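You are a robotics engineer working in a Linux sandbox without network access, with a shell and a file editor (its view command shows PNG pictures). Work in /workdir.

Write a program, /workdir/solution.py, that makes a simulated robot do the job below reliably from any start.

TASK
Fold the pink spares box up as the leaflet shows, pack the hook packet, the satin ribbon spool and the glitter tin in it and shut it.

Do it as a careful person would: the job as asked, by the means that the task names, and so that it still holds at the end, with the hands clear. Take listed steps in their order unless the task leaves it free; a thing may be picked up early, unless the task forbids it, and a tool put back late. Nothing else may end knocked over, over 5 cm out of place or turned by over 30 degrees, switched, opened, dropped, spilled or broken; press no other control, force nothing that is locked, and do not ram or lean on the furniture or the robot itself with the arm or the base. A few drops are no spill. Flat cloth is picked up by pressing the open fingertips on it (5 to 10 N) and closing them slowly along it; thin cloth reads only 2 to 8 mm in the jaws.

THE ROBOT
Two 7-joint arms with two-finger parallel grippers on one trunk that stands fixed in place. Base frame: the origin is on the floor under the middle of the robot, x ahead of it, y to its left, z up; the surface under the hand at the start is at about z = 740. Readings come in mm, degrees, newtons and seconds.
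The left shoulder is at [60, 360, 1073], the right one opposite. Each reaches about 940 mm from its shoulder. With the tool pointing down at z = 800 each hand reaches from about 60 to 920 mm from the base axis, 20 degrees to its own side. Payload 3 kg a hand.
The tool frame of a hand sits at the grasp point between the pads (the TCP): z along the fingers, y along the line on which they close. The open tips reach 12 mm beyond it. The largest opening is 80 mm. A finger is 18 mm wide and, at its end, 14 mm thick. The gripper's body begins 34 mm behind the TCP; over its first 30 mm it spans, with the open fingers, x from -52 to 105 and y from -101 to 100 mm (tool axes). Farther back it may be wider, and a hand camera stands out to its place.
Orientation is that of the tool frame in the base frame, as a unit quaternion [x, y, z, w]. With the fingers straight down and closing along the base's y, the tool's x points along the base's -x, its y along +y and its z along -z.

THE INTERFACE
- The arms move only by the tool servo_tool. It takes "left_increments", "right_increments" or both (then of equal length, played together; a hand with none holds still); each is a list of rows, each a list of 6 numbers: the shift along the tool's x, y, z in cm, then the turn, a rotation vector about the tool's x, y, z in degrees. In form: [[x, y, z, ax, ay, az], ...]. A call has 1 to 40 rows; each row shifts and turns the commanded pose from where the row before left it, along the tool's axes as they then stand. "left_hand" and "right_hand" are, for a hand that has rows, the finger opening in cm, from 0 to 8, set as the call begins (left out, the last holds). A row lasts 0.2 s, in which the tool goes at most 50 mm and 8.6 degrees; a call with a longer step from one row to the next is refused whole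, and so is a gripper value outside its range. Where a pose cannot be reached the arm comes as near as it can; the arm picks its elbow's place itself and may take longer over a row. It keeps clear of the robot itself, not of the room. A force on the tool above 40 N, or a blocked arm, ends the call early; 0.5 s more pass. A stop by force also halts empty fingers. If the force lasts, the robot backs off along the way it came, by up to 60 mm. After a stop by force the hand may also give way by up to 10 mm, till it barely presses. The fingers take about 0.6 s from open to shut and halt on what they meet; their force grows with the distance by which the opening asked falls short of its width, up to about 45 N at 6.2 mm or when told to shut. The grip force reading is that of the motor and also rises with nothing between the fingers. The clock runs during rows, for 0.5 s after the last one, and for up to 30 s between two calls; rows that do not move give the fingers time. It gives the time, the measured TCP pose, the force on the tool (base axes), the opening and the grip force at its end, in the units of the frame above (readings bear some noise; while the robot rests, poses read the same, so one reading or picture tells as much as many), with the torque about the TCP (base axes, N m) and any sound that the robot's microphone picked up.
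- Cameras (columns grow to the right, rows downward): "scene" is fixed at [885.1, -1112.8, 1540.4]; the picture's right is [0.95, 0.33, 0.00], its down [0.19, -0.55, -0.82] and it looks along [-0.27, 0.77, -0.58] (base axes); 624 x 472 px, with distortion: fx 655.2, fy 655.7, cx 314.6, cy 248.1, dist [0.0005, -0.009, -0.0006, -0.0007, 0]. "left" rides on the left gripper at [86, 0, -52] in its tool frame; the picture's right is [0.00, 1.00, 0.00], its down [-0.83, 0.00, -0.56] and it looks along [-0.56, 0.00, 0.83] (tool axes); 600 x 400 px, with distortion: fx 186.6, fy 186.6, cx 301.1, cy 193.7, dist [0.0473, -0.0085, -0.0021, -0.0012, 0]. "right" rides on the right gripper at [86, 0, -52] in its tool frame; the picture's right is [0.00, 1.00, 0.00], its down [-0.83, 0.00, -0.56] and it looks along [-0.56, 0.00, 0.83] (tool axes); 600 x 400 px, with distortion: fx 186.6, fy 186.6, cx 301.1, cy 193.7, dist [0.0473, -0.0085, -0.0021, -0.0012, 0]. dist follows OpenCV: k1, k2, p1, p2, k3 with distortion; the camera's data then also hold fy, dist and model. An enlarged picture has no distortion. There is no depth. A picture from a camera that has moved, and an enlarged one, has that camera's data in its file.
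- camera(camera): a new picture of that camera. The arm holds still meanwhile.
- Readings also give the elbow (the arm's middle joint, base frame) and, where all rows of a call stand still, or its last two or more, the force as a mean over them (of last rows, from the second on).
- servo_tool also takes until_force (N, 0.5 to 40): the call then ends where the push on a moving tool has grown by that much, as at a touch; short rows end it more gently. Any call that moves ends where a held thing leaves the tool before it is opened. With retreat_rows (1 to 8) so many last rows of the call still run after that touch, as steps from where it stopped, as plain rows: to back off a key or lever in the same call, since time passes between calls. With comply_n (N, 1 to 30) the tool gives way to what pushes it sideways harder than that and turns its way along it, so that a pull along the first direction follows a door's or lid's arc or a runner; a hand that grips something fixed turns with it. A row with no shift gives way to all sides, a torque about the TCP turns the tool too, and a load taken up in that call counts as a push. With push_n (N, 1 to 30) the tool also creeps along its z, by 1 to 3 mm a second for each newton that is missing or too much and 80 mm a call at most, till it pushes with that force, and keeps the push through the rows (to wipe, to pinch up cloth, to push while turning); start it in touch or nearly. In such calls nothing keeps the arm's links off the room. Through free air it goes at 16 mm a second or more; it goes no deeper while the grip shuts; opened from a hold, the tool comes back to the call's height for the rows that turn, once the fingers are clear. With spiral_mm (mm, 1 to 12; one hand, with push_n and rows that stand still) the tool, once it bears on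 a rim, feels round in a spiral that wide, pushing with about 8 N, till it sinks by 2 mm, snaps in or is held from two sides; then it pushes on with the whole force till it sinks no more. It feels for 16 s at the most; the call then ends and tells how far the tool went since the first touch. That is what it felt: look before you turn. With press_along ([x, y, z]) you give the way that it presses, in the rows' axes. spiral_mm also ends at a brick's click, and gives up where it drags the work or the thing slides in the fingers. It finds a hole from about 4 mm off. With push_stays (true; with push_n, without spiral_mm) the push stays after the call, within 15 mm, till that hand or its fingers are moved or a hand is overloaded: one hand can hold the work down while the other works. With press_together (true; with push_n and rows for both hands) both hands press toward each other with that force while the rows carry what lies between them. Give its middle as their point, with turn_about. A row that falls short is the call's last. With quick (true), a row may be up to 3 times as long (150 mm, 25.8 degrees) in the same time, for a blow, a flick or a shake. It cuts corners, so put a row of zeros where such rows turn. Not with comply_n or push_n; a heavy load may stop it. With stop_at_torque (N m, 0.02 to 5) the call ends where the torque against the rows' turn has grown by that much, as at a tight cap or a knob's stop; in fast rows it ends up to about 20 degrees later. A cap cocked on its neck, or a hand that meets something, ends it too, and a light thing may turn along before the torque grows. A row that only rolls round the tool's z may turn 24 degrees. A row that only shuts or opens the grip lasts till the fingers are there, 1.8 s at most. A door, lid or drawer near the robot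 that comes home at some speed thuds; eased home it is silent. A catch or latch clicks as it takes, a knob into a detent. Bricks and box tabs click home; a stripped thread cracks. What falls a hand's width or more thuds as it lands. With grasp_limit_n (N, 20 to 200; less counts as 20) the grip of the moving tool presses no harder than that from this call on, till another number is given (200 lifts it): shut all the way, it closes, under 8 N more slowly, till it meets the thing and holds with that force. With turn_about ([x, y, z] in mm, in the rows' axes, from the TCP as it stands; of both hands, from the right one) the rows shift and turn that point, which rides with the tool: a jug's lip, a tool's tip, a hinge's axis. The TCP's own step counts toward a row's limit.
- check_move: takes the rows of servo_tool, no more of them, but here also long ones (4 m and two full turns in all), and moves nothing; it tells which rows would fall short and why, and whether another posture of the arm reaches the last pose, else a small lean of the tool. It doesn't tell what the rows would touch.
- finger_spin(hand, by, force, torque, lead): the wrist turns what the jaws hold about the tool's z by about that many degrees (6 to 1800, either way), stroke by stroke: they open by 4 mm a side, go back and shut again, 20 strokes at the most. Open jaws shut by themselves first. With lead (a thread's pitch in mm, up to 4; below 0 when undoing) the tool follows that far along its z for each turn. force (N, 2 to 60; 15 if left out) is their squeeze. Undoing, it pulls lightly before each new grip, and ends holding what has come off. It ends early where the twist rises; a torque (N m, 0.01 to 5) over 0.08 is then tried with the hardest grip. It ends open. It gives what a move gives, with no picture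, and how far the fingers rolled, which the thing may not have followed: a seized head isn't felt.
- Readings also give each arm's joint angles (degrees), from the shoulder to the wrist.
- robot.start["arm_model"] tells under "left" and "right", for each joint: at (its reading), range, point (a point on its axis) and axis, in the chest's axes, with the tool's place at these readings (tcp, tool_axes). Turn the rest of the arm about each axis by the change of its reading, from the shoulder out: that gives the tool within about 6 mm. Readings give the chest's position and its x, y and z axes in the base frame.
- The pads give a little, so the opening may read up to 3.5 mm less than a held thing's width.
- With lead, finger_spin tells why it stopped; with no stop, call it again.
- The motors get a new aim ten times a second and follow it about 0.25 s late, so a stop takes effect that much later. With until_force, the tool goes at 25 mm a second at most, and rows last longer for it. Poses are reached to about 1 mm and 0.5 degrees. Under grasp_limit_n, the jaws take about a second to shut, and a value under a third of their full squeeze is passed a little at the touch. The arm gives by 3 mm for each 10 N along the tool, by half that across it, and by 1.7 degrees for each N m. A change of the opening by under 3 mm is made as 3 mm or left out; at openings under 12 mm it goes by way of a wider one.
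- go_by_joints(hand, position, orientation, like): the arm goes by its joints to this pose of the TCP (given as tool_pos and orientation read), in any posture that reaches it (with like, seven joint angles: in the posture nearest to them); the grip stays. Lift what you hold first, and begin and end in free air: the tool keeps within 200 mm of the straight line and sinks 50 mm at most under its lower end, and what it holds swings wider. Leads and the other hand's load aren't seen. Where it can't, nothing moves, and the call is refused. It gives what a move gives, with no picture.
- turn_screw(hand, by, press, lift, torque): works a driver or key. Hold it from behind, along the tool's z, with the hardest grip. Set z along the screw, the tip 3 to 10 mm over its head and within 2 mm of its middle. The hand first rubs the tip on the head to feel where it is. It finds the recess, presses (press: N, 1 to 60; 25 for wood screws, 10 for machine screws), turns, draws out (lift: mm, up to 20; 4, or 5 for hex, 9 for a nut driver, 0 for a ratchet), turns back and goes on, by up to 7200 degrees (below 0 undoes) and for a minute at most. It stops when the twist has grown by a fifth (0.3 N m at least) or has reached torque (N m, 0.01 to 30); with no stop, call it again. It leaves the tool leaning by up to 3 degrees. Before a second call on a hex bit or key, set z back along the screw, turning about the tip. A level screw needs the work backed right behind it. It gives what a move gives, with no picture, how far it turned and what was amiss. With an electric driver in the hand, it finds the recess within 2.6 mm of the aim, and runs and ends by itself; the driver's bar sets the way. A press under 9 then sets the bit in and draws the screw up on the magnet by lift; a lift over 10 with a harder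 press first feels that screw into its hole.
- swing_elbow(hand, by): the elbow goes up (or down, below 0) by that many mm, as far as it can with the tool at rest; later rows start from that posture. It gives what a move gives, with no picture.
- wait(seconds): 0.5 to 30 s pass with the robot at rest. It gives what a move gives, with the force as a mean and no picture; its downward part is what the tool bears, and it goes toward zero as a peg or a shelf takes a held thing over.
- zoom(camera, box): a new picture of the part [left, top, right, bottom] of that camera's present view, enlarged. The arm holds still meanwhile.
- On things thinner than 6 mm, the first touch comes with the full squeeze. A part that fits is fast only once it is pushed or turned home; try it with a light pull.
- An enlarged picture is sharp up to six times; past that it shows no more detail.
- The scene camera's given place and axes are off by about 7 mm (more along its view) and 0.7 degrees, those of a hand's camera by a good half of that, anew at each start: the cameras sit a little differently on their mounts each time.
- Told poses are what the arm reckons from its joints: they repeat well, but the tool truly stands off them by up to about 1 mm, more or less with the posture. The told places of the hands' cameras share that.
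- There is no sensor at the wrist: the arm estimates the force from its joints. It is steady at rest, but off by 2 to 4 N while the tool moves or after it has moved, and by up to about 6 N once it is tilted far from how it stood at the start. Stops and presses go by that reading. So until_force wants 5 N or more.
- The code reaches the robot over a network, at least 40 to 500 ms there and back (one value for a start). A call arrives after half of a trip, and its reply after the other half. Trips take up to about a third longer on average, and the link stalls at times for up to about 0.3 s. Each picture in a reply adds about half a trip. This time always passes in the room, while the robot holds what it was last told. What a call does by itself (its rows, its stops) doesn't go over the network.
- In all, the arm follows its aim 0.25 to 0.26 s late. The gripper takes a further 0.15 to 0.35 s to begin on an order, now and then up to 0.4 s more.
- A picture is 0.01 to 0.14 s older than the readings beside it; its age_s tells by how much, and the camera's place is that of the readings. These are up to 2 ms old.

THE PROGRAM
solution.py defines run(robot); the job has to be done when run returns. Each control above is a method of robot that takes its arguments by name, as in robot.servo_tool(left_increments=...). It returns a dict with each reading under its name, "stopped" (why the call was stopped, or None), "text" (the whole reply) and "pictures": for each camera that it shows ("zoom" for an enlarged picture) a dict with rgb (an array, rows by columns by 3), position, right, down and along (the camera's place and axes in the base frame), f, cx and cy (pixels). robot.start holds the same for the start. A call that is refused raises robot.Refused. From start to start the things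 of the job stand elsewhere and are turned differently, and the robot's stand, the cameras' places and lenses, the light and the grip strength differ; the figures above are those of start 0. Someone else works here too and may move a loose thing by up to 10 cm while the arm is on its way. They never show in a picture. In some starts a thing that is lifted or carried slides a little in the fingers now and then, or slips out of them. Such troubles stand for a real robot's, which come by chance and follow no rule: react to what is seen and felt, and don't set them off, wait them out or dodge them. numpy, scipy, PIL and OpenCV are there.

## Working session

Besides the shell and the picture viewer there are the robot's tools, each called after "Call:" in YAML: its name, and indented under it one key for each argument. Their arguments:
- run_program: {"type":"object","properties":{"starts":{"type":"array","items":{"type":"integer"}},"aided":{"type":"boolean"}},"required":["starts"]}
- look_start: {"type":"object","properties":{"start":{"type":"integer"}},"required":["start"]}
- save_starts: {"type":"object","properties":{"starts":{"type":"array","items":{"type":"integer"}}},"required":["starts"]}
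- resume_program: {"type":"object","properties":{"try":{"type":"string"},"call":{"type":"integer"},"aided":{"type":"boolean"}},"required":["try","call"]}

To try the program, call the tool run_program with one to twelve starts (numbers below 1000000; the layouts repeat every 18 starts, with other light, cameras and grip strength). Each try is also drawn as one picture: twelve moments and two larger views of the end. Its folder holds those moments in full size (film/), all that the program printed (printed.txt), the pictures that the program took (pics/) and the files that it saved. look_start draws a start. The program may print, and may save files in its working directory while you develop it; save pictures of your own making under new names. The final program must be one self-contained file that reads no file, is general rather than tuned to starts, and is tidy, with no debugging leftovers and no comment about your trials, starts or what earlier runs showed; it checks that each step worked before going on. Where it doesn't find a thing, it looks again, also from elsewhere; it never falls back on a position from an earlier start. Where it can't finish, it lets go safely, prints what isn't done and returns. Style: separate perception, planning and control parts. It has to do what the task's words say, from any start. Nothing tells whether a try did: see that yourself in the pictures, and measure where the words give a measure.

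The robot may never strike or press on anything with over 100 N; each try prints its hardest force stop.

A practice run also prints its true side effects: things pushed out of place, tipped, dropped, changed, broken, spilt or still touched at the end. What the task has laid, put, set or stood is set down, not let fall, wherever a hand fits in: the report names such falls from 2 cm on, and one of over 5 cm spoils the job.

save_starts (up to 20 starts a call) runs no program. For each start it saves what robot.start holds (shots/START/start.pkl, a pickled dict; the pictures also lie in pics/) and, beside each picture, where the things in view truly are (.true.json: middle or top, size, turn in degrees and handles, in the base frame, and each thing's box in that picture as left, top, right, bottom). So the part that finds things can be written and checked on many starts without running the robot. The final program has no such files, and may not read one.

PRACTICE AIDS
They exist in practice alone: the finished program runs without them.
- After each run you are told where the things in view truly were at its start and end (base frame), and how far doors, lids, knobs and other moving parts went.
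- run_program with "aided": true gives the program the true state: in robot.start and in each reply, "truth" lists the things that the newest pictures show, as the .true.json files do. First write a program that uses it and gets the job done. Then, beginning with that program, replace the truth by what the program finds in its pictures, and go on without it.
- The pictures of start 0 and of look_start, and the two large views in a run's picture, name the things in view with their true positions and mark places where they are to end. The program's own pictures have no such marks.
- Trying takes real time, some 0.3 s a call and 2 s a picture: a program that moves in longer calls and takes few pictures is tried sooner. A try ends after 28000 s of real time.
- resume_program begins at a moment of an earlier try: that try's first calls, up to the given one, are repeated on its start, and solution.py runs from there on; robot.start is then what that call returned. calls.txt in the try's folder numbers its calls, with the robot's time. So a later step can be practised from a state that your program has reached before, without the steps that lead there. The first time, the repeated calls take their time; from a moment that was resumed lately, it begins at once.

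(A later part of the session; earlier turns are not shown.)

View /workdir/dev/m.png

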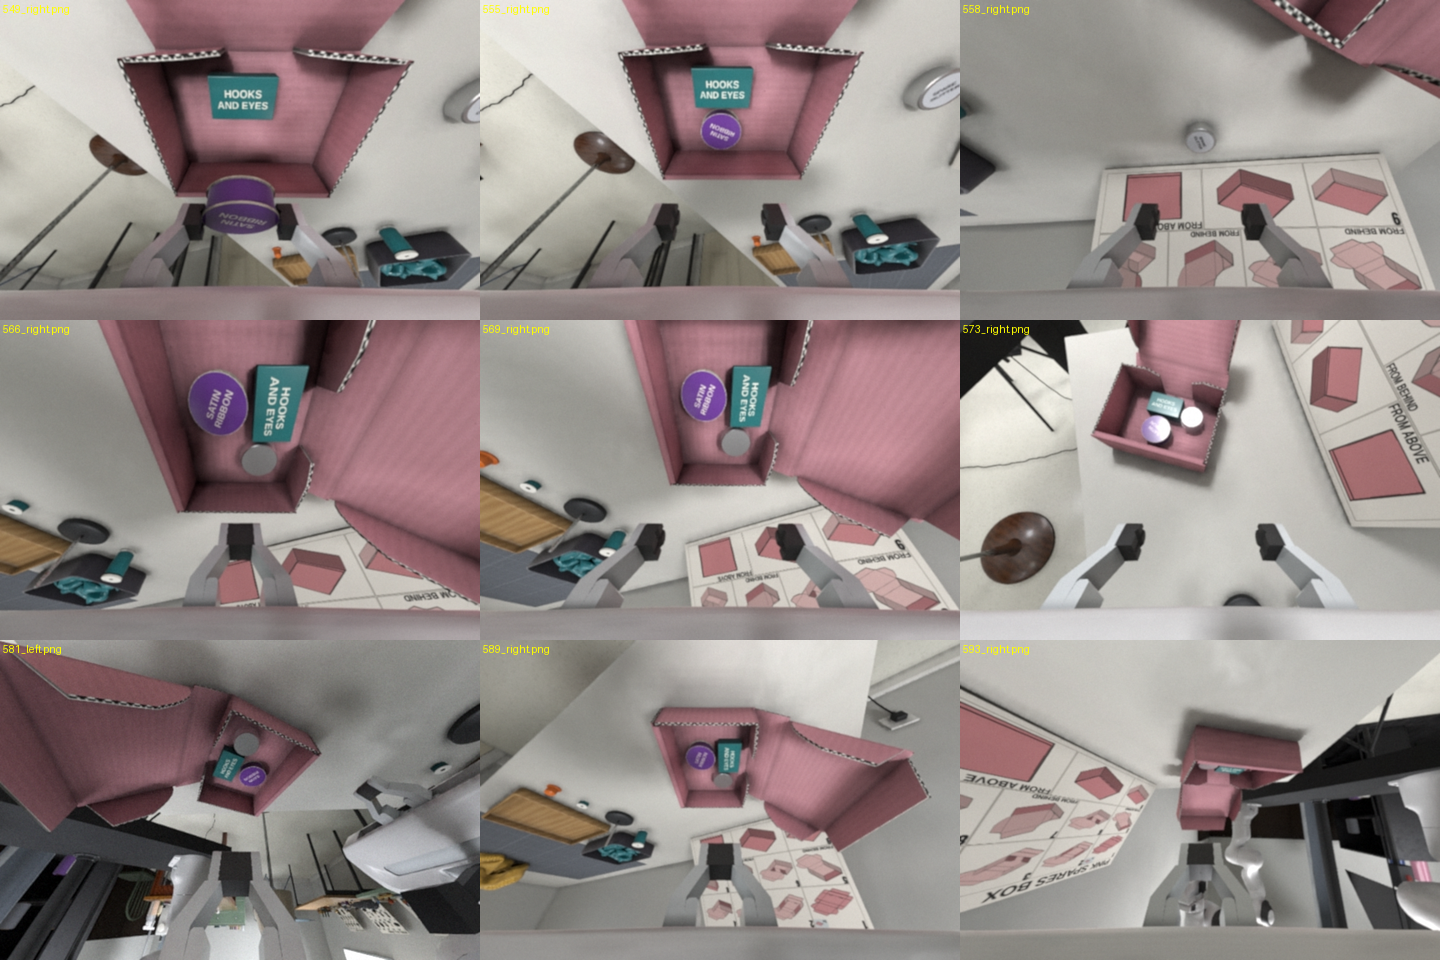

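```bash
cd /workdir; cat src/d_ctrl.py
```

```text
# ======================================================================== control: the hands

GIVE = vec(0.15, 0.15, 0.3)     # how far the tool yields to a force along its axes, in mm/N


def row(a, b):
    """The servo row that leads from one pose to another."""
    turn = Rotation.from_matrix(a[1].T @ b[1]).as_rotvec(degrees=True)
    return np.concatenate([a[1].T @ (b[0] - a[0]) / 10, turn]).tolist()


class Hands:
    """Moves the arms and keeps their latest readings."""

    def __init__(self, robot, planner):
        self.robot, self.planner = robot, planner
        self.reading = dict(robot.start)
        self.aim = {hand: self.pose(hand) for hand in HANDS}
        self.mounts = {hand: np.zeros(len(MOUNT_PLAY)) for hand in HANDS}
        self.holding = None
        self.clicks = 0         # heard since the present stroke began

    def note(self, reply):
        self.clicks += str(reply.get('heard')).count('click')
        self.reading.update(reply)
        return reply

    def pose(self, hand):
        return tool_pose(self.reading, hand)

    def width(self, hand):
        return self.reading[hand + '_grip_width']

    def joints(self, hand):
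        return np.array(self.reading[hand + '_joint angles'], float)

    def force(self, hand):
        return np.array(self.reading[hand + '_ft_force'], float)

    def wait(self, seconds):
        self.note(self.robot.wait(seconds=seconds))

    def servo(self, hand, poses, opening=None, step=36, turn=8, **options):
        """Takes a hand through poses (base frame). Tells whether it got to the last one."""
        path = [self.aim[hand]]
        for pose in poses:
            path += between(path[-1], pose, step, turn)
        if opening is not None:
            options[hand + '_hand'] = opening / 10
        done, jolts = 0, 0
        while done < len(path) - 1:
            part = [self.aim[hand]] + path[done + 1:done + 41]
            options[hand + '_increments'] = [row(a, b) for a, b in zip(part, part[1:])]
            reply = self.note(self.robot.servo_tool(**options))
            if reply['stopped'] or any('out of reach' in name for name in reply):
                self.aim = {each: self.pose(each) if reply['stopped'] or each == hand else self.aim[each] for each in HANDS}
                jolts += 0.25 if 'left the tool' in (reply['stopped'] or '') else 1
                if 'limit' in (reply['stopped'] or ''):
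                    self.press_again(other(hand))
                if not reply['stopped'] or 'until_force' in options or jolts > 1:
                    return False
                nearest = np.argmin([np.linalg.norm(p - self.aim[hand][0]) for p, _ in part])
                path = [self.aim[hand]] + between(self.aim[hand], part[nearest], step, turn) + path[done + nearest + 1:]
                done = 0
            else:
                done += len(part) - 1
                self.aim[hand] = part[-1]
        return True

    def travel(self, hand, q, box, pace=60):
        """Takes an arm to a posture by a clear way. Tells whether it got there."""
        arm = self.planner.arms[hand]
        if np.abs(q - self.joints(hand)).max() < 0.3:
            return True
        for _ in range(2):
            route = self.planner.route(hand, self.joints(hand), q, self.joints(other(hand)), box)
            if route is None:
                return False
            if self.glide(hand, route.first, pace) and (route.elbow is None or self.set_elbow(hand, route.elbow) and self.glide(hand, route.rest, pace)):
                if arm.apart(self.joints(hand), q) < 28:
                    return True
        return False

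    def glide(self, hand, line, pace):
        """Takes a hand through the poses of a row of postures."""
        arm = self.planner.arms[hand]
        return len(line) < 2 or self.servo(hand, list(zip(*arm.forward(arm.spread(line)[1:])[:2])), step=pace, turn=pace / 3.75, quick=True)

    def set_elbow(self, hand, q):
        p, R = self.aim[hand]
        try:
            reply = self.note(self.robot.go_by_joints(hand=hand, position=p.tolist(), orientation=Rotation.from_matrix(R).as_quat().tolist(), like=q.tolist()))
        except self.robot.Refused:
            return False
        if reply['stopped']:
            self.aim[hand] = self.pose(hand)
        return not reply['stopped'] and self.planner.arms[hand].apart(self.joints(hand), q) < 28

    def park(self, hand, box):
        q = self.planner.park(hand, self.joints(hand))
        return np.abs(q - self.joints(hand))[[1, 3]].max() < 12 or self.travel(hand, q, box)

    def bring(self, choice, box, pace=60):
        """Takes a hand to the start of its stroke, after moving the other one if that is idle and in the way."""
        hand, idle = choice.hand, other(choice.hand)
        if self.holding is None:
            aside = self.planner.out_of_the_way(choice, self.joints(hand), self.joints(idle), True)
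            if not (self.travel(idle, aside, box) or self.park(hand, box) and self.travel(idle, aside, box)):
                return False
        return self.travel(hand, choice.postures[0], box, pace)

    def can_follow(self, choice, box):
        """Asks the robot whether a stroke is in reach while the other hand holds the box."""
        keys = held_keys(choice)
        poses = [self.aim[choice.hand]] + [box.place(moved(k, overshoot(choice))) for k in keys[::len(keys) // 40 + 1]]
        rows = [row(a, b) for a, b in zip(poses, poses[1:])]
        return 'fall short' not in self.robot.check_move(**{choice.hand + '_increments': rows})['text']

    def follow(self, hand, box, legs):
        """Plays the legs of a stroke. What a push feels of the card shifts the box for the legs after it."""
        self.clicks = 0
        box = box.changed(shift=-vec(*self.mounts[hand][6:], 0) @ box.R)     # as this arm reckons its place
        if legs[0].opening is not None and abs(legs[0].opening - self.width(hand)) > 8:
            self.servo(hand, [self.aim[hand]], legs[0].opening, grasp_limit_n=200)
        for leg in legs:
            options = dict(leg.options)
            dwell, push, press, snap, release, _ = (options.pop(name, None) for name in ('dwell', 'push', 'press', 'snap', 'release', 'hold'))
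            if release:
                self.lift_holder()
            if push is not None:
                push = box.R @ push
                options.update(push_n=float(np.linalg.norm(push)), press_along=(self.aim[hand][1].T @ unit(push)).tolist())
            if not self.servo(hand, [box.place(k) for k in leg.keys], leg.opening, **options):
                return False
            if push is not None:
                shift = self.crept(hand, push)
                if all(k is leg.keys[0] for k in leg.keys):
                    box.origin = box.origin + shift
                    if np.linalg.norm(shift) > 14:
                        return False
            if press is not None:
                self.press(hand, box.R @ press, rows=22)
            if snap is not None:
                self.snap(hand, box.R @ snap)
            if dwell:
                self.wait(dwell)
        return True

    def snap(self, hand, toward):
        """Presses the pinched front wall down with the palm, rocking the hand a little, till its tabs click and it is right home."""
        (p, R), sunk, bearing, opening, home = self.aim[hand], 0.0, True, 8, 0
        for i in range(18):
            home += self.clicks >= 2
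            if home > 2:
                break
            sunk += np.clip((35 - np.linalg.norm(self.force(hand))) / 3.5, -1, 6) if bearing else -2
            before, opening = opening, 14 if home or i >= 6 and i % 3 == 0 else 8       # the pinch itself can keep the wall from sinking
            bearing = self.servo(hand, [(p - sunk * Z, leaned(R, toward, min(i, 4)))] * (2 if i < 3 else 8), None if opening == before else opening)
        self.servo(hand, [(p - (sunk - 5) * Z, R)], 34)
        self.aim[hand] = self.pose(hand)

    def back_off(self, hand, opening=None):
        """Gets a hand clear after a stroke that was cut short."""
        p, R = self.aim[hand] = self.pose(hand)
        if opening is not None:
            self.servo(hand, [(p, R)], opening)
            p, R = self.aim[hand] = self.pose(hand)
        self.servo(hand, [(p + 8 * Z - gap * R[:, 2], R) for gap in (0, 25, max(TABLE_Z + HOVER - p[2], 40))])

    def crept(self, hand, force):
        """How far a push has taken the hand along its force. The aim is put right by that."""
        p, R = self.aim[hand]
        give = R @ (GIVE * (R.T @ force))
        shift = unit(force) * (unit(force) @ (self.pose(hand)[0] + give - p))
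        self.aim[hand] = p + shift, R
        return shift

    def press(self, hand, force, rows, shift=0.0, **options):
        p, R = self.aim[hand]
        self.aim[hand] = p + shift, R
        options[hand + '_increments'] = [row((p, R), self.aim[hand])] + [[0] * 6] * (rows - 1)
        self.note(self.robot.servo_tool(push_n=float(np.linalg.norm(force)), press_along=(R.T @ unit(force)).tolist(), **options))
        self.crept(hand, force)

    def hold(self, box, choice):
        """Presses the box on the table and leaves the push standing."""
        if not self.follow(choice.hand, box, choice.legs):
            return False
        self.holding, self.foothold = choice, self.pose(choice.hand)[0]
        self.press_again(choice.hand)
        return abs(self.pose(choice.hand)[0][2] - box.place(choice.legs[0].keys[-1])[0][2]) < 7

    def press_again(self, hand):
        """Renews the push of a holding hand. The arm yields sideways under it, and that is taken back."""
        if self.holding is not None and self.holding.hand == hand:
            force = self.holding.legs[0].options['hold']
            self.press(hand, -force * Z, rows=4)
            drift = self.foothold - self.pose(hand)[0] + GIVE[0] * self.force(hand)
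            self.press(hand, -force * Z, rows=3, shift=np.clip(drift, -6, 6) * vec(1, 1, 0), push_stays=True)

    def let_go(self, box):
        """Ends a hold. The working hand leaves first, since it may be in the holder's way."""
        if self.holding is not None:
            holder, worker = self.holding.hand, other(self.holding.hand)
            self.travel(worker, self.planner.out_of_the_way(self.holding, self.joints(holder), self.joints(worker), False), box)
            self.lift_holder()

    def lift_holder(self):
        if self.holding is not None:
            hand, self.holding = self.holding.hand, None
            p, R = self.aim[hand]
            self.servo(hand, [(p + height * Z - gap * R[:, 2], R) for height, gap in ((5, 0), (16, 0), (16, 16), (16, HOVER - 14))])
            self.aim[hand] = self.pose(hand)
```

```bash
cd /workdir && cat src/b_world.py; cat dev/slip.py
```

```text
# ======================================================================== perception: the room

def stereo_points(views):
    """Points of the room on which the first picture and the others of the same camera agree."""
    first, (position, axes) = views[0], views[0].camera()
    detail = [np.log(cv2.GaussianBlur(view.rgb, (0, 0), 0.8).clip(0) + 25) for view in views]
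    nearness = np.linspace(1 / 1600, 1 / 150, 130)
    costs = np.empty((len(nearness),) + first.clear.shape, np.float16)
    for i, near in enumerate(nearness):
        total, count = 0, 0
        for view, image in zip(views[1:], detail[1:]):
            there, turned = view.camera()
            homography = view.K @ turned.T @ (axes + near * np.outer(position - there, Z)) @ np.linalg.inv(first.K)
            both = cv2.warpPerspective(np.dstack([image, view.clear.astype(np.float32)]), homography, first.size,
                                       flags=cv2.INTER_LINEAR | cv2.WARP_INVERSE_MAP)
            difference = cv2.transform(both[..., :3] - detail[0], np.full((1, 3), 1 / 3))
            mean = cv2.blur(difference, (5, 5))
            seen = cv2.erode(both[..., 3], np.ones((5, 5))) > 0.99
            total, count = total + seen * (cv2.blur(difference ** 2, (5, 5)) - 0.9 * mean ** 2), count + seen
        costs[i] = np.where(count >= 2, total / np.maximum(count, 1), 1)
    best = costs.argmin(0).clip(1, len(nearness) - 2)
    before, least, after = (np.take_along_axis(costs, best[None] + k, 0)[0].astype(float) for k in (-1, 0, 1))
    sure = (np.maximum(before, after) < 1) & (costs[0] < 1) & (cv2.erode(first.clear.astype(np.uint8), np.ones((5, 5))) > 0)
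    for i, rival in enumerate(costs):
        sure &= (np.abs(best - i) <= 4) | (rival > 3 * least + 4e-4)
    step = best + 0.5 * (before - after) / np.maximum(before + after - 2 * least, 1e-9)
    rows, columns = np.nonzero(sure)
    depth = 1 / np.interp(step[sure], np.arange(len(nearness)), nearness)
    return position + first.rays(np.column_stack([columns, rows]).astype(float)) * depth[:, None]


def room_points(sets):
    """The stereo points of some sets of views that lie close to several points found from other views."""
    clouds, kept = [stereo_points(views[k:] + views[:k]) for views in sets for k in (0, 2)], []
    for i, cloud in enumerate(clouds):
        others = cKDTree(np.concatenate(clouds[:i] + clouds[i + 1:]))
        kept.append(cloud[others.query(cloud, k=[4], distance_upper_bound=7)[0][:, 0] < 7])
    return np.concatenate(kept)


def find_leaflet(points):
    """The leaflet on its stand and the wall at its back, from the largest sloping plane among the points."""
    points = points[(points[:, 2] > TABLE_Z + 12) & (points[:, 2] < TABLE_Z + 300) & (np.abs(points[:, :2] - (700, 0)) < 700).all(1)]
    high = points[points[:, 2] > TABLE_Z + 100]
    if len(high) < 200:
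        return []
    trios = high[np.random.default_rng(0).integers(len(high), size=(400, 3))]
    normals = np.cross(trios[:, 1] - trios[:, 0], trios[:, 2] - trios[:, 0])
    normals /= np.linalg.norm(normals, axis=1, keepdims=True) + 1e-9
    support = (np.abs(points[::8] @ normals.T - (trios[:, 0] * normals).sum(1)) < 6).sum(0) * (np.abs(np.abs(normals[:, 2]) - 0.45) < 0.25)
    middle, normal = trios[support.argmax(), 0], normals[support.argmax()]
    for _ in range(3):
        sheet = points[np.abs((points - middle) @ normal) < 8]
        sheet = sheet[np.linalg.norm(sheet - np.median(sheet, 0), axis=1) < 400]
        middle, normal = sheet.mean(0), np.linalg.eigh(np.cov(sheet.T))[1][:, 0]
    normal = normal * np.sign(normal[2])
    along = unit(np.cross(Z, normal))
    up = np.cross(normal, along)
    low, high = np.percentile((sheet - middle) @ along, (0.3, 99.7))
    width = max(high - low, 2 * LEAFLET[0] - (high - low))
    foot = middle + along * (low + high) / 2 + up * (TABLE_Z - middle[2]) / up[2]
    level = np.column_stack([along, np.cross(Z, along), Z])
    return [Block(foot + up * LEAFLET[1] / 2, np.column_stack([along, up, normal]), (width, LEAFLET[1], 6)),
            Block(foot + up * LEAFLET[1] + level @ vec(0, 204, 0), level, (3000, 400, 2000))]


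def furnish(points, box, things):
    """The room as the points show it."""
    height, fixtures = points[:, 2] - TABLE_Z, find_leaflet(points)
    apart = distance_to_card(box.from_world(points) * (1, 1, 0), box.angles) > 12
    near = apart & (np.abs(points[:, :2] - (700, 0)) < 600).all(1)
    standing = near & (height > 9) & (height < 150)
    for known in fixtures + list(things.values()):
        standing &= known.distance(points) > 16
    level = np.concatenate([points[near & (np.abs(height) < 6)], box.to_world(PANELS['base'].outline * 1.2)])
    room = Room(fixtures + [Clutter(points[standing])], cv2.boxPoints(cv2.minAreaRect(level[:, :2].astype(np.float32))))
    room.things = things
    return room


# ======================================================================== perception: the things

def on_table_clues(name, view):
    """How well each pixel matches the colour of a thing, and how far it tells anything: glare and card do not."""
    if name == TIN:         # only a little bluer than the table
        grey = ramp(np.abs(view.warm + 0.015), 0.085, 0.055) * ramp(view.blue, 0.17, 0.13) * ramp(view.light, -0.85, -0.65)
        return np.clip(view.blue / 0.06, -0.5, 1.2) * grey, view.clear * (1 - view.pink)
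    if name == SPOOL:
        match = ramp(view.blue, 0.08, 0.2) * ramp(view.warm, 0, 0.04)
    else:
        match = ramp(view.warm, -0.06, -0.2) * ramp(view.blue, -0.02, 0.03)
    match = np.maximum(match, ndimage.binary_fill_holes(match > 0.5) & (match <= 0.5))
    beside = cv2.dilate(match, np.ones((31, 31)))
    return match, view.clear * np.maximum(match, (1 - view.pink) * (1 - beside * ramp(view.light, 0.1, 0.25)))


def in_box_clues(box, others, view):
    """Which pixels are not card, and which of them show the floor of the box where no other thing lies."""
    pixels = np.mgrid[:view.size[0], :view.size[1]].T.astype(float)
    with np.errstate(all='ignore'):
        tops, feet = (view.on_level(pixels, box.origin[2] + CARD + height) for height in (THING_HEIGHT, 0))
    eye, axes = view.camera()
    known = view.clear & (cast(view, box, pixels)[0] > (tops - eye) @ axes[:, 2]) & (np.abs(box.from_world(tops)[..., :2]) < (90, 70)).all(-1)
    for thing, level in itertools.product(others, (tops, feet)):
        known &= thing.beyond_outline(box.from_world(level)) > 2
    return 1 - view.pink, cv2.erode(known.astype(np.uint8), np.ones((5, 5)))


def find_thing(views, name, clues, middle, half, cell, free):
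    """The likeliest place of a thing on the level of a point and around it, and how good the match is (0 to 1)."""
    plan, z = Plan(middle, half + 48, cell), middle[2]
    spots = np.concatenate([plan.corner + cell * np.mgrid[:plan.count, :plan.count].T, np.full((plan.count, plan.count, 1), z)], -1)
    total, weights, known = 0, 1e-6, 0
    for view in views:
        images = np.dstack(clues(view))
        levels = [plan.warp(view, images, level) for level in [z + THING_HEIGHT] + [z] * (name != TIN)]
        colour, telling = np.min(levels, 0)[..., 0], levels[0][..., 1]
        weight = telling * (300 / np.linalg.norm(spots - view.camera()[0], axis=-1)) ** 3
        total, weights, known = total + weight * colour, weights + weight, np.maximum(known, telling)
    evidence = np.dstack([known * total / weights, known]).astype(np.float32)
    yaws = np.arange(0, 180, 3.0) if name == PACKET else [0.0]
    around = cell * (np.mgrid[:2 * int(48 / cell) + 1, :2 * int(48 / cell) + 1].T - int(48 / cell))

    def mean_in(shape):
        sums = cv2.filter2D(evidence, -1, shape / shape.sum(), borderType=cv2.BORDER_CONSTANT)
        return 1.2 * sums[..., 0] / (sums[..., 1] + 0.2)

    scores = []
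    for yaw in yaws:
        beyond = Thing(name, np.zeros(3), yaw).beyond_outline(around)
        inside = ramp(beyond, cell / 2, -cell / 2)
        scores.append(mean_in(inside) - mean_in(ramp(beyond, 12, 8) - inside))
    scores = np.array(scores) * (free(spots) & (np.abs(spots - middle).max(-1) <= half))
    i, row, column = np.unravel_index(scores.argmax(), scores.shape)
    return Thing(name, spots[row, column], yaws[i]), scores.max()

# ---- practice only: lets a carried thing go on the way, to try the recovery
_put=Job.put; _glide=Hands.glide; CARRY={}
def put(J,name,transfer):
    rng=np.random.default_rng(int(abs(J.box.origin[0])*100))
    if name not in CARRY: CARRY[name]=1; CARRY['at']=rng.uniform(0,1) if rng.uniform()<.75 else None
    try: return _put(J,name,transfer)
    finally: CARRY['at']=None
def glide(H,hand,line,pace):
    f=CARRY.get('at')
    if f is None or pace!=35 or len(line)<2: return _glide(H,hand,line,pace)
    CARRY['at']=None; k=max(1,int(f*len(line))); _glide(H,hand,line[:k],pace)
    H.servo(hand,[H.aim[hand]]*3,80); H.servo(hand,[H.aim[hand]]*3,0); H.robot.say('  SLIP at',iv(H.robot.job.box.from_world(H.aim[hand][0])))
    return _glide(H,hand,line[k-1:],pace)
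Job.put=put; Hands.glide=glide
```

```bash
cd /workdir && grep -n "^def \|^class \|^    def \|^# ====\|^[A-Z_, ]* = " src/c_plan.py | cut -c1-170
```

```text
3:# ======================================================================== planning: strokes
10:HOVER = 125.0
11:WIDE = 80.0
12:RIM = 54.5
15:class Crease:
18:    def __init__(self, hinge, out, length):
22:    def of(cls, name, shift=0.0):
26:    def direction(self, angle):
29:    def face(self, angle, radius):
34:def key(point, R, spot, angles):
39:def moved(k, shift):
43:def raised(k, height):
47:def low_corner(R):
52:def hold_ways(places, headings, leans, opening=WIDE, height=CARD, force=28):
56:        R = pointing_down(heading(angle))
57:        R = leaned(R, R[:, 0], lean)
64:def view_ways(target, headings, height, lean=0):
68:        R = leaned(pointing_down(heading(angle - 90)), heading(angle), lean)
73:class Pusher:
76:    def __init__(self, crease, flip, sway, folded, opening=0):
81:    def at(self, point, tilt, angle):
82:        R = leaned(self.upright, self.crease.out, tilt)
87:    def by_edge(self, tilt, steps, angle=0, depth=0):
91:    def push(self, angle, tilt, depth):
102:def prise_ways(name, angles, shifts, squeeze, peaks):
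120:def outside(name, state, y, x=0.0):
126:def buckle_ways(angles):
155:def overfold_ways(name, angles, shifts, peak, force):
176:def swing_ways(angles):
194:def shut_ways(angles):
233:def steer_legs(name, spot, reach, flip, states, back, dwell):
237:    def at(state, short=0.0):
247:def ear_ways(name, angles, peak=147):
259:def rolled(angles, front, top, inner):
263:def lift_front_ways(angles):
271:def lift_back_ways(angles):
278:def roll_front_ways(angles):
289:            R = leaned(leaned(pointing_down(-flip * Y), X, sway * min(tilt / 20, 1)), -Y, tilt)
308:def move_ways(angles, shift, turn):
312:    def along(grip):
335:GRIP_HEIGHT = 12.0
337:SLOTS = ({PACKET: (-12, 33, 0), SPOOL: (-14, -20, 0), TIN: (48, 2, 90)},
341:def gripping(foot, closing, lean, angles):
342:    R = pointing_down(heading(closing))
346:def pick_ways(box, thing, grip):
360:def fetch_ways(box, thing, shift):
372:def free_slots(names, layout, packed):
379:    def inside(points, low, high):
397:def place_ways(angles, grip, slots):
410:# ======================================================================== planning: the steps of the leaflet
412:class Stroke(namedtuple('Stroke', 'what ways holds creases least leaves')):
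415:    def done(self, box):
419:ROUND = range(0, 360, 45)
420:LEANS = (0, 18, -18, -31, -39)
421:ON_BACK = hold_ways([(x, 104) for x in (-52, 0, 52)], (90, 270), (0, 10, -10), force=24)
422:ON_LID = hold_ways([(x, 160) for x in (-25, 0, 25)], (0, 180), (0, 15, -15))
423:ON_RIM = hold_ways([(x, -62) for x in (-25, 0, 25)], (0, 180), (0, 15, -15, 28, -28), 60, RIM)
424:ASTRIDE_RIM = hold_ways([(x, -62) for x in (-66, -33, 0, 33, 66)], ROUND, (0, 18, -18, 33, -33, 45, -45), 0, RIM, 20)
425:ON_CORNER = hold_ways([(x, -71) for x in (-82, 82)], range(0, 360, 15), (45, -45), 0, RIM, 20)
428:def raising(name, holds, shifts, prise, overfold, least, leaves):
434:def side_step(tag, sign):
440:def ear_step(name, holds):
444:def front_step():
450:def wing_step(tag, sign):
455:def flap_step():
461:def folding_steps():
474:SHUT = [Stroke('shut the lid', shut_ways, ON_CORNER, ['lid'], 84, {'back': 88, 'lid': 93, 'flap': 86, 'back ear+': 90, 'back ear-': 90})]
477:# ======================================================================== planning: arms
483:SWIVELS = (0, 35, -25)
484:FORBIDDEN = 100
485:COMFORTABLE = 11
486:MOVES = sorted([(length * heading(angle), turn) for length in (0, 40, 85, 140) for angle in (ROUND if length else [0])
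490:def shortfall(gap, least, wanted):
495:def held_keys(way):
500:def overshoot(way):
505:def distinct_states(keys):
514:def like(choice, ways):
519:def openings(way):
525:class Planner:
528:    def __init__(self, start):
533:    def rate(self, hand, box, ways, states=None, but=None):
577:    def ranked(self, hand, box, ways, **options):
584:    def alone(self, box, ways, hands=HANDS, **options):
587:    def pair(self, box, works, holds, present=None, limit=FORBIDDEN):
609:    def beside(self, box, works, hand, others):
616:    def strain(self, box, strokes, limit=np.inf):
626:    def may_move(self, box, shift, turn):
634:    def better_place(self, box, strain):
649:    def transfer(self, box, thing, packed, layout):
663:    def placing_strain(self, box, packed, layouts):
670:    def better_spot(self, box, thing, packed, layout):
685:    def bulk(self, reading):
693:    def park(self, hand, q, outward=0):
699:    def clearance(self, hand, q, others, box):
711:    def detours(self, hand, start, goal):
733:    def route(self, hand, start, goal, others, box):
759:    def out_of_the_way(self, choice, start, idle, may_stay):
```

```bash
cd /workdir && sed -n '333,408p;620,766p' src/c_plan.py; grep -n "^class Thing" -A32 src/a_geom.py; grep -n "^class Room" -A28 src/a_geom.py; grep -n "^SHAPES\|^THING_HEIGHT\|^PACKET" src/a_geom.py
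```

```text
Grip = namedtuple('Grip', 'across lean')
Slot = namedtuple('Slot', 'cost thing closing')
GRIP_HEIGHT = 12.0
# For each grip on the packet, where the things go in the box and the heading along which the jaws close there.
SLOTS = ({PACKET: (-12, 33, 0), SPOOL: (-14, -20, 0), TIN: (48, 2, 90)},
         {PACKET: (43, 1, 90), SPOOL: (-21, 28, 15), TIN: (-25, -25, 165)})


def gripping(foot, closing, lean, angles):
    R = pointing_down(heading(closing))
    return key(foot + GRIP_HEIGHT * Z, leaned(R, R[:, 0], lean), (TIP - 5) * Z, angles)


def pick_ways(box, thing, grip):
    """Ways to take a thing up from the table."""
    width = SHAPES[thing.name][grip.across]
    closings = thing.yaw - box.yaw + 90 * grip.across + np.arange(0, 360, 180 if thing.name == PACKET else 10)
    ways = []
    for closing, play in itertools.product(closings, (20, 11)):
        down = gripping(box.from_world(thing.foot), closing, grip.lean, box.angles)
        above = [moved(raised(down, 14), -gap * down.R[:, 2]) for gap in (95, 40, 12)]
        legs = [Leg(above, width + play), Leg([raised(down, 14), down], None, {'until_force': 14}), Leg([down], 0, {'grasp_limit_n': 24}),
                Leg([raised(down, 14), above[1], moved(above[1], -35 * down.R[:, 2])])]
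        ways.append(Way(abs(grip.lean) / 8 + (play < 20), legs))
    return ways


def fetch_ways(box, thing, shift):
    """Ways to draw a thing over the table under the fingertips."""
    ways, push = [], {'push': -10 * Z}
    for cost, (down,) in hold_ways([box.from_world(thing.foot)[:2]], range(0, 360, 15), (0, -25, -40, -52), 8, THING_HEIGHT):
        down = [k._replace(angles=box.angles) for k in down.keys]
        keys = [moved(down[-1], share * shift @ box.R) for share in np.linspace(0, 1, 8)]
        legs = [Leg(down, 8), Leg(keys[:1] * 3, None, push), Leg(keys, None, push),
                Leg([raised(keys[-1], 6), raised(keys[-1], 16), moved(raised(keys[-1], 25), -70 * keys[-1].R[:, 2])])]
        ways.append(Way(cost, legs))
    return ways


def free_slots(names, layout, packed):
    """Places (in the box's frame) and closing headings for the first of some things that leave room for the jaws and for the rest, the best first."""
    name, (x, y, wanted) = names[0], SLOTS[layout][names[0]]
    across = layout if name == PACKET else 0
    shifts = np.array(list(itertools.product(range(-96, 97, 3), range(-60, 61, 3), [0])))
    feet, slots = vec(x, y, CARD) + shifts, []

    def inside(points, low, high):
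        return np.minimum(points[..., :2] - low, high - points[..., :2]).min((1, 2))

    for turn in [0] if name == PACKET else range(-90, 90, 15):
        closing, half = wanted + turn, SHAPES[name][across] / 2
        tips, shanks = (feet[:, None] + np.array(list(itertools.product(np.outer((1, -1), half + out).flat, (-HALF_PAD, 0, HALF_PAD), [0]))) @ rot(Z, closing).T
                        for out in (vec(4.5, 18.5), vec(30.5)))
        body = feet[:, None] + Thing(name, np.zeros(3), closing - 90 * across).outline()
        gaps = [other.beyond_outline(part).min(1) for other in packed for part in (tips, body)]
        slack = np.min(gaps + [inside(shanks, (-85, -58), vec(85, 61.5)), inside(body, (-81, -54), vec(81, 61.5))], 0)
        costs = np.linalg.norm(shifts, axis=1) / 20 + abs(turn) / 60 + shortfall(slack, 1, 9)
        slots.append(Slot(costs.min(), Thing(name, feet[costs.argmin()], closing - 90 * across), closing))
    slots = sorted(slots, key=lambda slot: slot.cost)[:5]
    if names[1:]:
        slots = [slot._replace(cost=slot.cost + free_slots(names[1:], layout, [*packed, slot.thing])[0].cost) for slot in slots]
    return sorted(slots, key=lambda slot: slot.cost)


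def place_ways(angles, grip, slots):
    """Ways to set a thing down in the box. The hand leans less there, to clear the rim, so the thing may touch with an edge first."""
    ways, tilt = [], np.radians(0.65 * abs(grip.lean))
    for (cost, thing, closing), flip, short in itertools.product(slots, (0, 180), (0, 3, 6)):
        width, depth = np.roll(SHAPES[thing.name][:2], grip.across)
        higher = GRIP_HEIGHT * (np.cos(tilt) - 1) + depth / 2 * np.sin(tilt) + short
        down = gripping(thing.foot + higher * Z, closing + flip, 0.35 * grip.lean, angles)
        legs = [Leg([raised(down, 85), raised(down, 55)], width), Leg([raised(down, h) for h in (30, 12, 4, 0)]),
                Leg([down] * 2, width + 9), Leg([raised(down, h) for h in (15, 50, 110)])]
        ways.append(Way(cost - slots[0].cost + short / 3, legs))
    return ways

        for stroke, state in reversed(list(zip(strokes, boxes))):
            total += max(self.pair(state, stroke.ways(state.angles), stroke.holds, limit=min(limit - total + COMFORTABLE, FORBIDDEN)).cost - COMFORTABLE, 0)
            if total >= limit - 1e-6:
                return limit
        return total

    def may_move(self, box, shift, turn):
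        """Whether the box can slide that way without touching anything or leaving the table."""
        card = np.concatenate([EDGE_SAMPLES[name][0][::2] @ R.T + t for name, (R, t) in panel_frames(box.angles).items() if name != 'top'])
        places = [box.changed(shift=share * shift, turn=share * turn) for share in np.linspace(0, 1, 7)]
        gaps = self.room.distance(np.array([place.to_world(card) for place in places]))
        edges = [self.room.on_table(place.to_world(PANELS['base'].outline)).min() for place in places]
        return bool((gaps >= np.minimum(gaps[0] - 1, 9)).all()) and min(edges) >= min(edges[0], 12)

    def better_place(self, box, strain):
        """A move of the box that lowers the strain of what comes next, and the stroke that makes it; None if there is none."""
        least, best, since = strain(box, np.inf) - 3, None, 0
        for shift, turn in MOVES:
            since += best is not None
            if least < 2 or since > 30:
                break
            if self.may_move(box, shift, turn):
                cost = strain(box.changed(shift=shift, turn=turn), min(least, FORBIDDEN / 2))
                if cost < min(least, FORBIDDEN / 2):
                    drag = self.alone(box, move_ways(box.angles, shift, turn))
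                    if drag.cost < 2 * COMFORTABLE:
                        least, best = cost - 1, (shift, turn, drag)
        return best

    def transfer(self, box, thing, packed, layout):
        """The best grip on a thing, with the stroke that picks it up and the places for it in the box."""
        best = Transfer(FORBIDDEN, None, None, None)
        for across in (0, 1) if thing.name == PACKET else (0,):
            slots = free_slots([name for name in SHAPES if name not in packed], across if thing.name == PACKET else layout, packed.values())
            for lean, hand in itertools.product((0, 11, -11, 21, -21, 27, -28, -35), HANDS) if slots[0].cost < FORBIDDEN else ():
                if abs(lean) / 8 < best.cost:
                    grip = Grip(across, lean)
                    pick = self.alone(box, pick_ways(box, thing, grip), (hand,), but=thing.name)
                    if pick.cost < best.cost:
                        place = self.alone(box, place_ways(box.angles, grip, slots), (hand,), states=[box.angles], but=thing.name)
                        best = min(best, Transfer(pick.cost + place.cost, grip, pick, slots), key=lambda found: found.cost)
        return best

    def placing_strain(self, box, packed, layouts):
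        """By how much it is harder than is comfortable to set the next thing down in the box."""
        names = [name for name in SHAPES if name not in packed]
        grips = {layout: Grip(layout * (names[0] == PACKET), 0) for layout in layouts}
        ways = [way for layout, grip in grips.items() for way in place_ways(box.angles, grip, free_slots(names, layout, packed.values()))]
        return max(self.alone(box, ways, states=[box.angles]).cost - COMFORTABLE, 0)

    def better_spot(self, box, thing, packed, layout):
        """A clear shift over the table that makes a thing easy to take, and the stroke that draws it there; None if there is none."""
        def remoteness(shift):
            return np.linalg.norm(shift) / 3 + min(np.linalg.norm(thing.foot + shift - arm.shoulder) for arm in self.arms.values())

        outline = thing.outline() + 5 * Z
        for shift in sorted((length * heading(angle) for length in (35, 70) for angle in range(0, 360, 20)), key=remoteness):
            swept = outline + np.linspace(0, 1, 8)[:, None, None] * shift
            gaps = np.minimum(self.room.distance(swept, thing.name), distance_to_card(box.from_world(swept), box.angles))
            if (gaps >= np.minimum(gaps[0] - 1, 9)).all() and self.room.on_table(swept[-1]).min() > 15:
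                drag = self.alone(box, fetch_ways(box, thing, shift), but=thing.name)
                if drag.cost < 2 * COMFORTABLE and self.transfer(box, Thing(thing.name, thing.foot + shift, thing.yaw), packed, layout).cost < 2 * COMFORTABLE:
                    return shift, drag
        return None

    def bulk(self, reading):
        """Centres and radii of balls that cover both arms as they stand."""
        centres = []
        for hand, arm in self.arms.items():
            p, R = tool_pose(reading, hand)
            centres += [arm.balls(vec(*reading[hand + '_joint angles'])[None])[0], p + finger_balls(reading[hand + '_grip_width']) @ R.T]
        return np.concatenate(centres), np.tile(np.concatenate([ARM_RADII + 3, FINGER_RADII + 4]), 2)

    def park(self, hand, q, outward=0):
        """A posture drawn back high, turned outward as far as asked if the room allows, and with the hand turned as it is in q."""
        postures = np.array([vec(first, -30, 0, 146, 0, 64, np.clip(q[6], -180, 90)) for first in range(8 - outward, 30, 5)])
        gaps = (self.room.distance(self.arms[hand].balls(postures)) - ARM_RADII).min(1)
        return postures[np.minimum(gaps, 35).argmax()]

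    def clearance(self, hand, q, others, box):
        """For a table of postures, how far the arm is from the other one, the room and the card."""
        arm, flat = self.arms[hand], q.reshape(-1, 7)
        p, R, _, _ = arm.forward(flat)
        balls = arm.balls(flat)
        tips = p[:, None] + np.outer((-1, 0, 1), 40 * Y) @ R.transpose(0, 2, 1)
        bulk, radii = np.concatenate([tips, balls], 1), np.concatenate([[22] * 3, ARM_RADII])
        gaps = np.minimum(self.room.distance(bulk), bulk[..., 2] - box.origin[2]) - radii
        low = bulk[..., 2] < box.origin[2] + 320
        gaps[low] = np.minimum(gaps[low], distance_to_card(box.from_world(bulk[low]), box.angles) + 10 - np.broadcast_to(radii, low.shape)[low])
        return np.minimum(gaps.min(1), gap_between(self.arms[other(hand)].balls(others[None]), balls)).reshape(q.shape[:-1])

    def detours(self, hand, start, goal):
        """Groups of rows of stops between two postures, the simplest first."""
        arm = self.arms[hand]

        def shifted(q, shift):
            p, R, _, _ = arm.forward(q[None])
            return arm.inverse(p + shift + 50 * unit(arm.shoulder - p[0]), R, q[None], 8)[0][0]

        def rolled_like(q, model):
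            return np.append(q[:6], model[6])

        yield [[]]
        up, down = shifted(start, 110 * Z), shifted(goal, 110 * Z)
        yield [[up], [down], [up, down], [rolled_like(down, start), down], [up, rolled_like(up, goal)], [self.park(hand, start)]] + [
            before + [self.park(hand, start, outward), self.park(hand, goal, outward)] + after
            for outward in (0, 30) for before in ([], [up]) for after in ([], [down])]
        for height in (40, 160):
            shifts = [130 * heading(angle) + height * Z for angle in ROUND]
            ups, downs = ([[shifted(q, shift)] for shift in shifts] for q in (start, goal))
            parks = [self.park(hand, start, 15), self.park(hand, goal, 15)]
            yield ups + downs + [before + after for before, after in zip(ups, downs)] + [before + parks + after for before, after in zip(ups, downs)]

    def route(self, hand, start, goal, others, box):
        """A clear way for an arm to a posture, or None. The servo does not steer the elbow, so that may have to be set on the way."""
        arm, count = self.arms[hand], 30
        if gap_between(arm.balls(goal[None]), self.arms[other(hand)].balls(others[None]))[0] < -2:
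            return None
        enough = min(self.clearance(hand, np.array([start, goal]), others, box).min(), 30) - 2
        best, widest = None, min(enough, 4) - 1
        for group in self.detours(hand, start, goal):
            lines = np.array([arm.spread([start, *stops, goal], count) for stops in group])
            p, R = (part.reshape(lines.shape[:2] + part.shape[1:]) for part in arm.forward(lines.reshape(-1, 7))[:2])
            (onward, miss), (backward, back_miss) = arm.track(p, R, lines[:, 0]), arm.track(p[:, ::-1], R[:, ::-1], lines[:, -1])
            backward = backward[:, ::-1]
            before, after, amid = self.clearance(hand, np.array([onward, backward, (onward + backward) / 2]), others, box)
            before, after = np.where(miss < 4, before, -np.inf), np.where(back_miss[:, ::-1] < 4, after, -np.inf)
            roomy = np.min([before, after, amid], 0) - 25
            switched = np.min([np.minimum.accumulate(before, 1), np.minimum.accumulate(after[:, ::-1], 1)[:, ::-1], roomy], 0)
            plain = [arm.apart(q, goal) < 14 and np.abs(q - goal).max() < 12 for q in onward[:, -1]]
            for i in range(len(group)):
                at = np.argmax(np.minimum(switched[i], enough) + np.minimum(roomy[i], 60) / 60 + np.minimum(np.abs(backward[i, :, 1]), 20) / 4)
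                gap = before[i].min() if plain[i] else switched[i, at]
                if gap > widest + 1:
                    best, widest = Route(lines[i], None, None) if plain[i] else Route(lines[i, :at + 1], backward[i, at], lines[i, at:]), gap
                if widest >= enough:
                    return best
        return best

    def out_of_the_way(self, choice, start, idle, may_stay):
        """Where the idle arm should stand for a stroke of the other and the trip to it: parked, or as it does."""
        arm = self.arms[other(choice.hand)]
        sweep = self.arms[choice.hand].balls(np.concatenate([np.linspace(start, choice.postures[0], 12), choice.postures[::3]]))
        places = np.array([idle] + [self.park(other(choice.hand), idle, outward) for outward in (0, 20, 40, 60)])
        costs = shortfall(gap_between(sweep, arm.balls(places)), 0, 70)
        costs[0] += -0.7 if may_stay else np.inf
        return places[costs.argmin()]
186:class Thing:
187-    """One of the things to pack, by the middle of its underside and the heading of its length."""
188-
189-    def __init__(self, name, foot, yaw=0.0):
190-        self.name, self.foot, self.yaw = name, foot, yaw
191-
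192-    def beyond_outline(self, points):
193-        length, width, corner = SHAPES[self.name]
194-        excess = np.abs((points[..., :2] - self.foot[:2]) @ rot(Z, self.yaw)[:2, :2]) - vec(length, width) / 2 + corner
195-        return np.linalg.norm(np.maximum(excess, 0), axis=-1) + np.minimum(excess.max(-1), 0) - corner
196-
197-    def distance(self, points):
198-        side, above = self.beyond_outline(points), points[..., 2] - self.foot[2] - THING_HEIGHT
199-        return np.hypot(np.maximum(side, 0), np.maximum(above, 0)) + np.minimum(np.maximum(side, above), 0)
200-
201-    def near(self, other):
202-        return np.abs(other.beyond_outline(self.outline())).max() < 9
203-
204-    def outline(self):
205-        length, width, corner = SHAPES[self.name]
206-        around = np.array([heading(angle) for angle in range(0, 360, 15)])
207-        reach = np.full(len(around), corner) if corner else 0.5 / np.abs(around[:, :2] / (length, width)).max(1)
208-        return self.foot + (around * reach[:, None]) @ rot(Z, self.yaw).T
209-
210-
211-class Block:
212-    """A cuboid in the room that the arms have to keep off."""
213-
214-    def __init__(self, centre, axes, size):
215-        self.centre, self.axes, self.half = centre, axes, vec(*size) / 2
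216-
217-    def distance(self, points):
218-        excess = np.abs((points - self.centre) @ self.axes) - self.half
242:class Room:
243-    """The obstacles, the things to pack and the top of the table."""
244-
245-    def __init__(self, fixtures, table_corners):
246-        self.fixtures, self.things = fixtures, {}
247-        self.borders = ConvexHull(table_corners).equations
248-
249-    def distance(self, points, but=None):
250-        things = [thing for name, thing in self.things.items() if name != but]
251-        return np.min([obstacle.distance(points) for obstacle in self.fixtures + things], 0)
252-
253-    def on_table(self, points):
254-        """How far points are inside the table's edge."""
255-        return -(points[..., :2] @ self.borders[:, :2].T + self.borders[:, 2]).max(-1)
256-
257-
258-# ======================================================================== the arms
259-
260-def _hand_balls():
261-    """Balls (x, y, z, radius in the tool frame) that fill the hand and the link that carries it."""
262-    balls = [(0, y, 66, 20) for y in range(-81, 82, 18)] + [(0, y, 100, 27) for y in range(-75, 76, 25)]
263-    balls += [(-39, y, h, 16) for y in (-22, 0, 22) for h in (70, 86)]
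264-    balls += [(96, 0, 77, 19), (70, 0, 90, 8), (48, 0, 100, 8), (0, -62, 163, 28), (0, 80, 140, 20)]
265-    balls += [(0, 0, h, 46) for h in (160, 195, 230, 265)]
266-    return np.array([(x, y, TIP - h, r) for x, y, h, r in balls], float)
267-
268-
269-HAND_BALLS = _hand_balls()
270-HAND_RADII = HAND_BALLS[:, 3]
180:PACKET, SPOOL, TIN = 'hook packet', 'satin ribbon spool', 'glitter tin'
181:SHAPES = {PACKET: (60, 38, 0), SPOOL: (50, 50, 25), TIN: (41, 41, 20.5)}        # length, width, corner radius
182:THING_HEIGHT = 18.0
```

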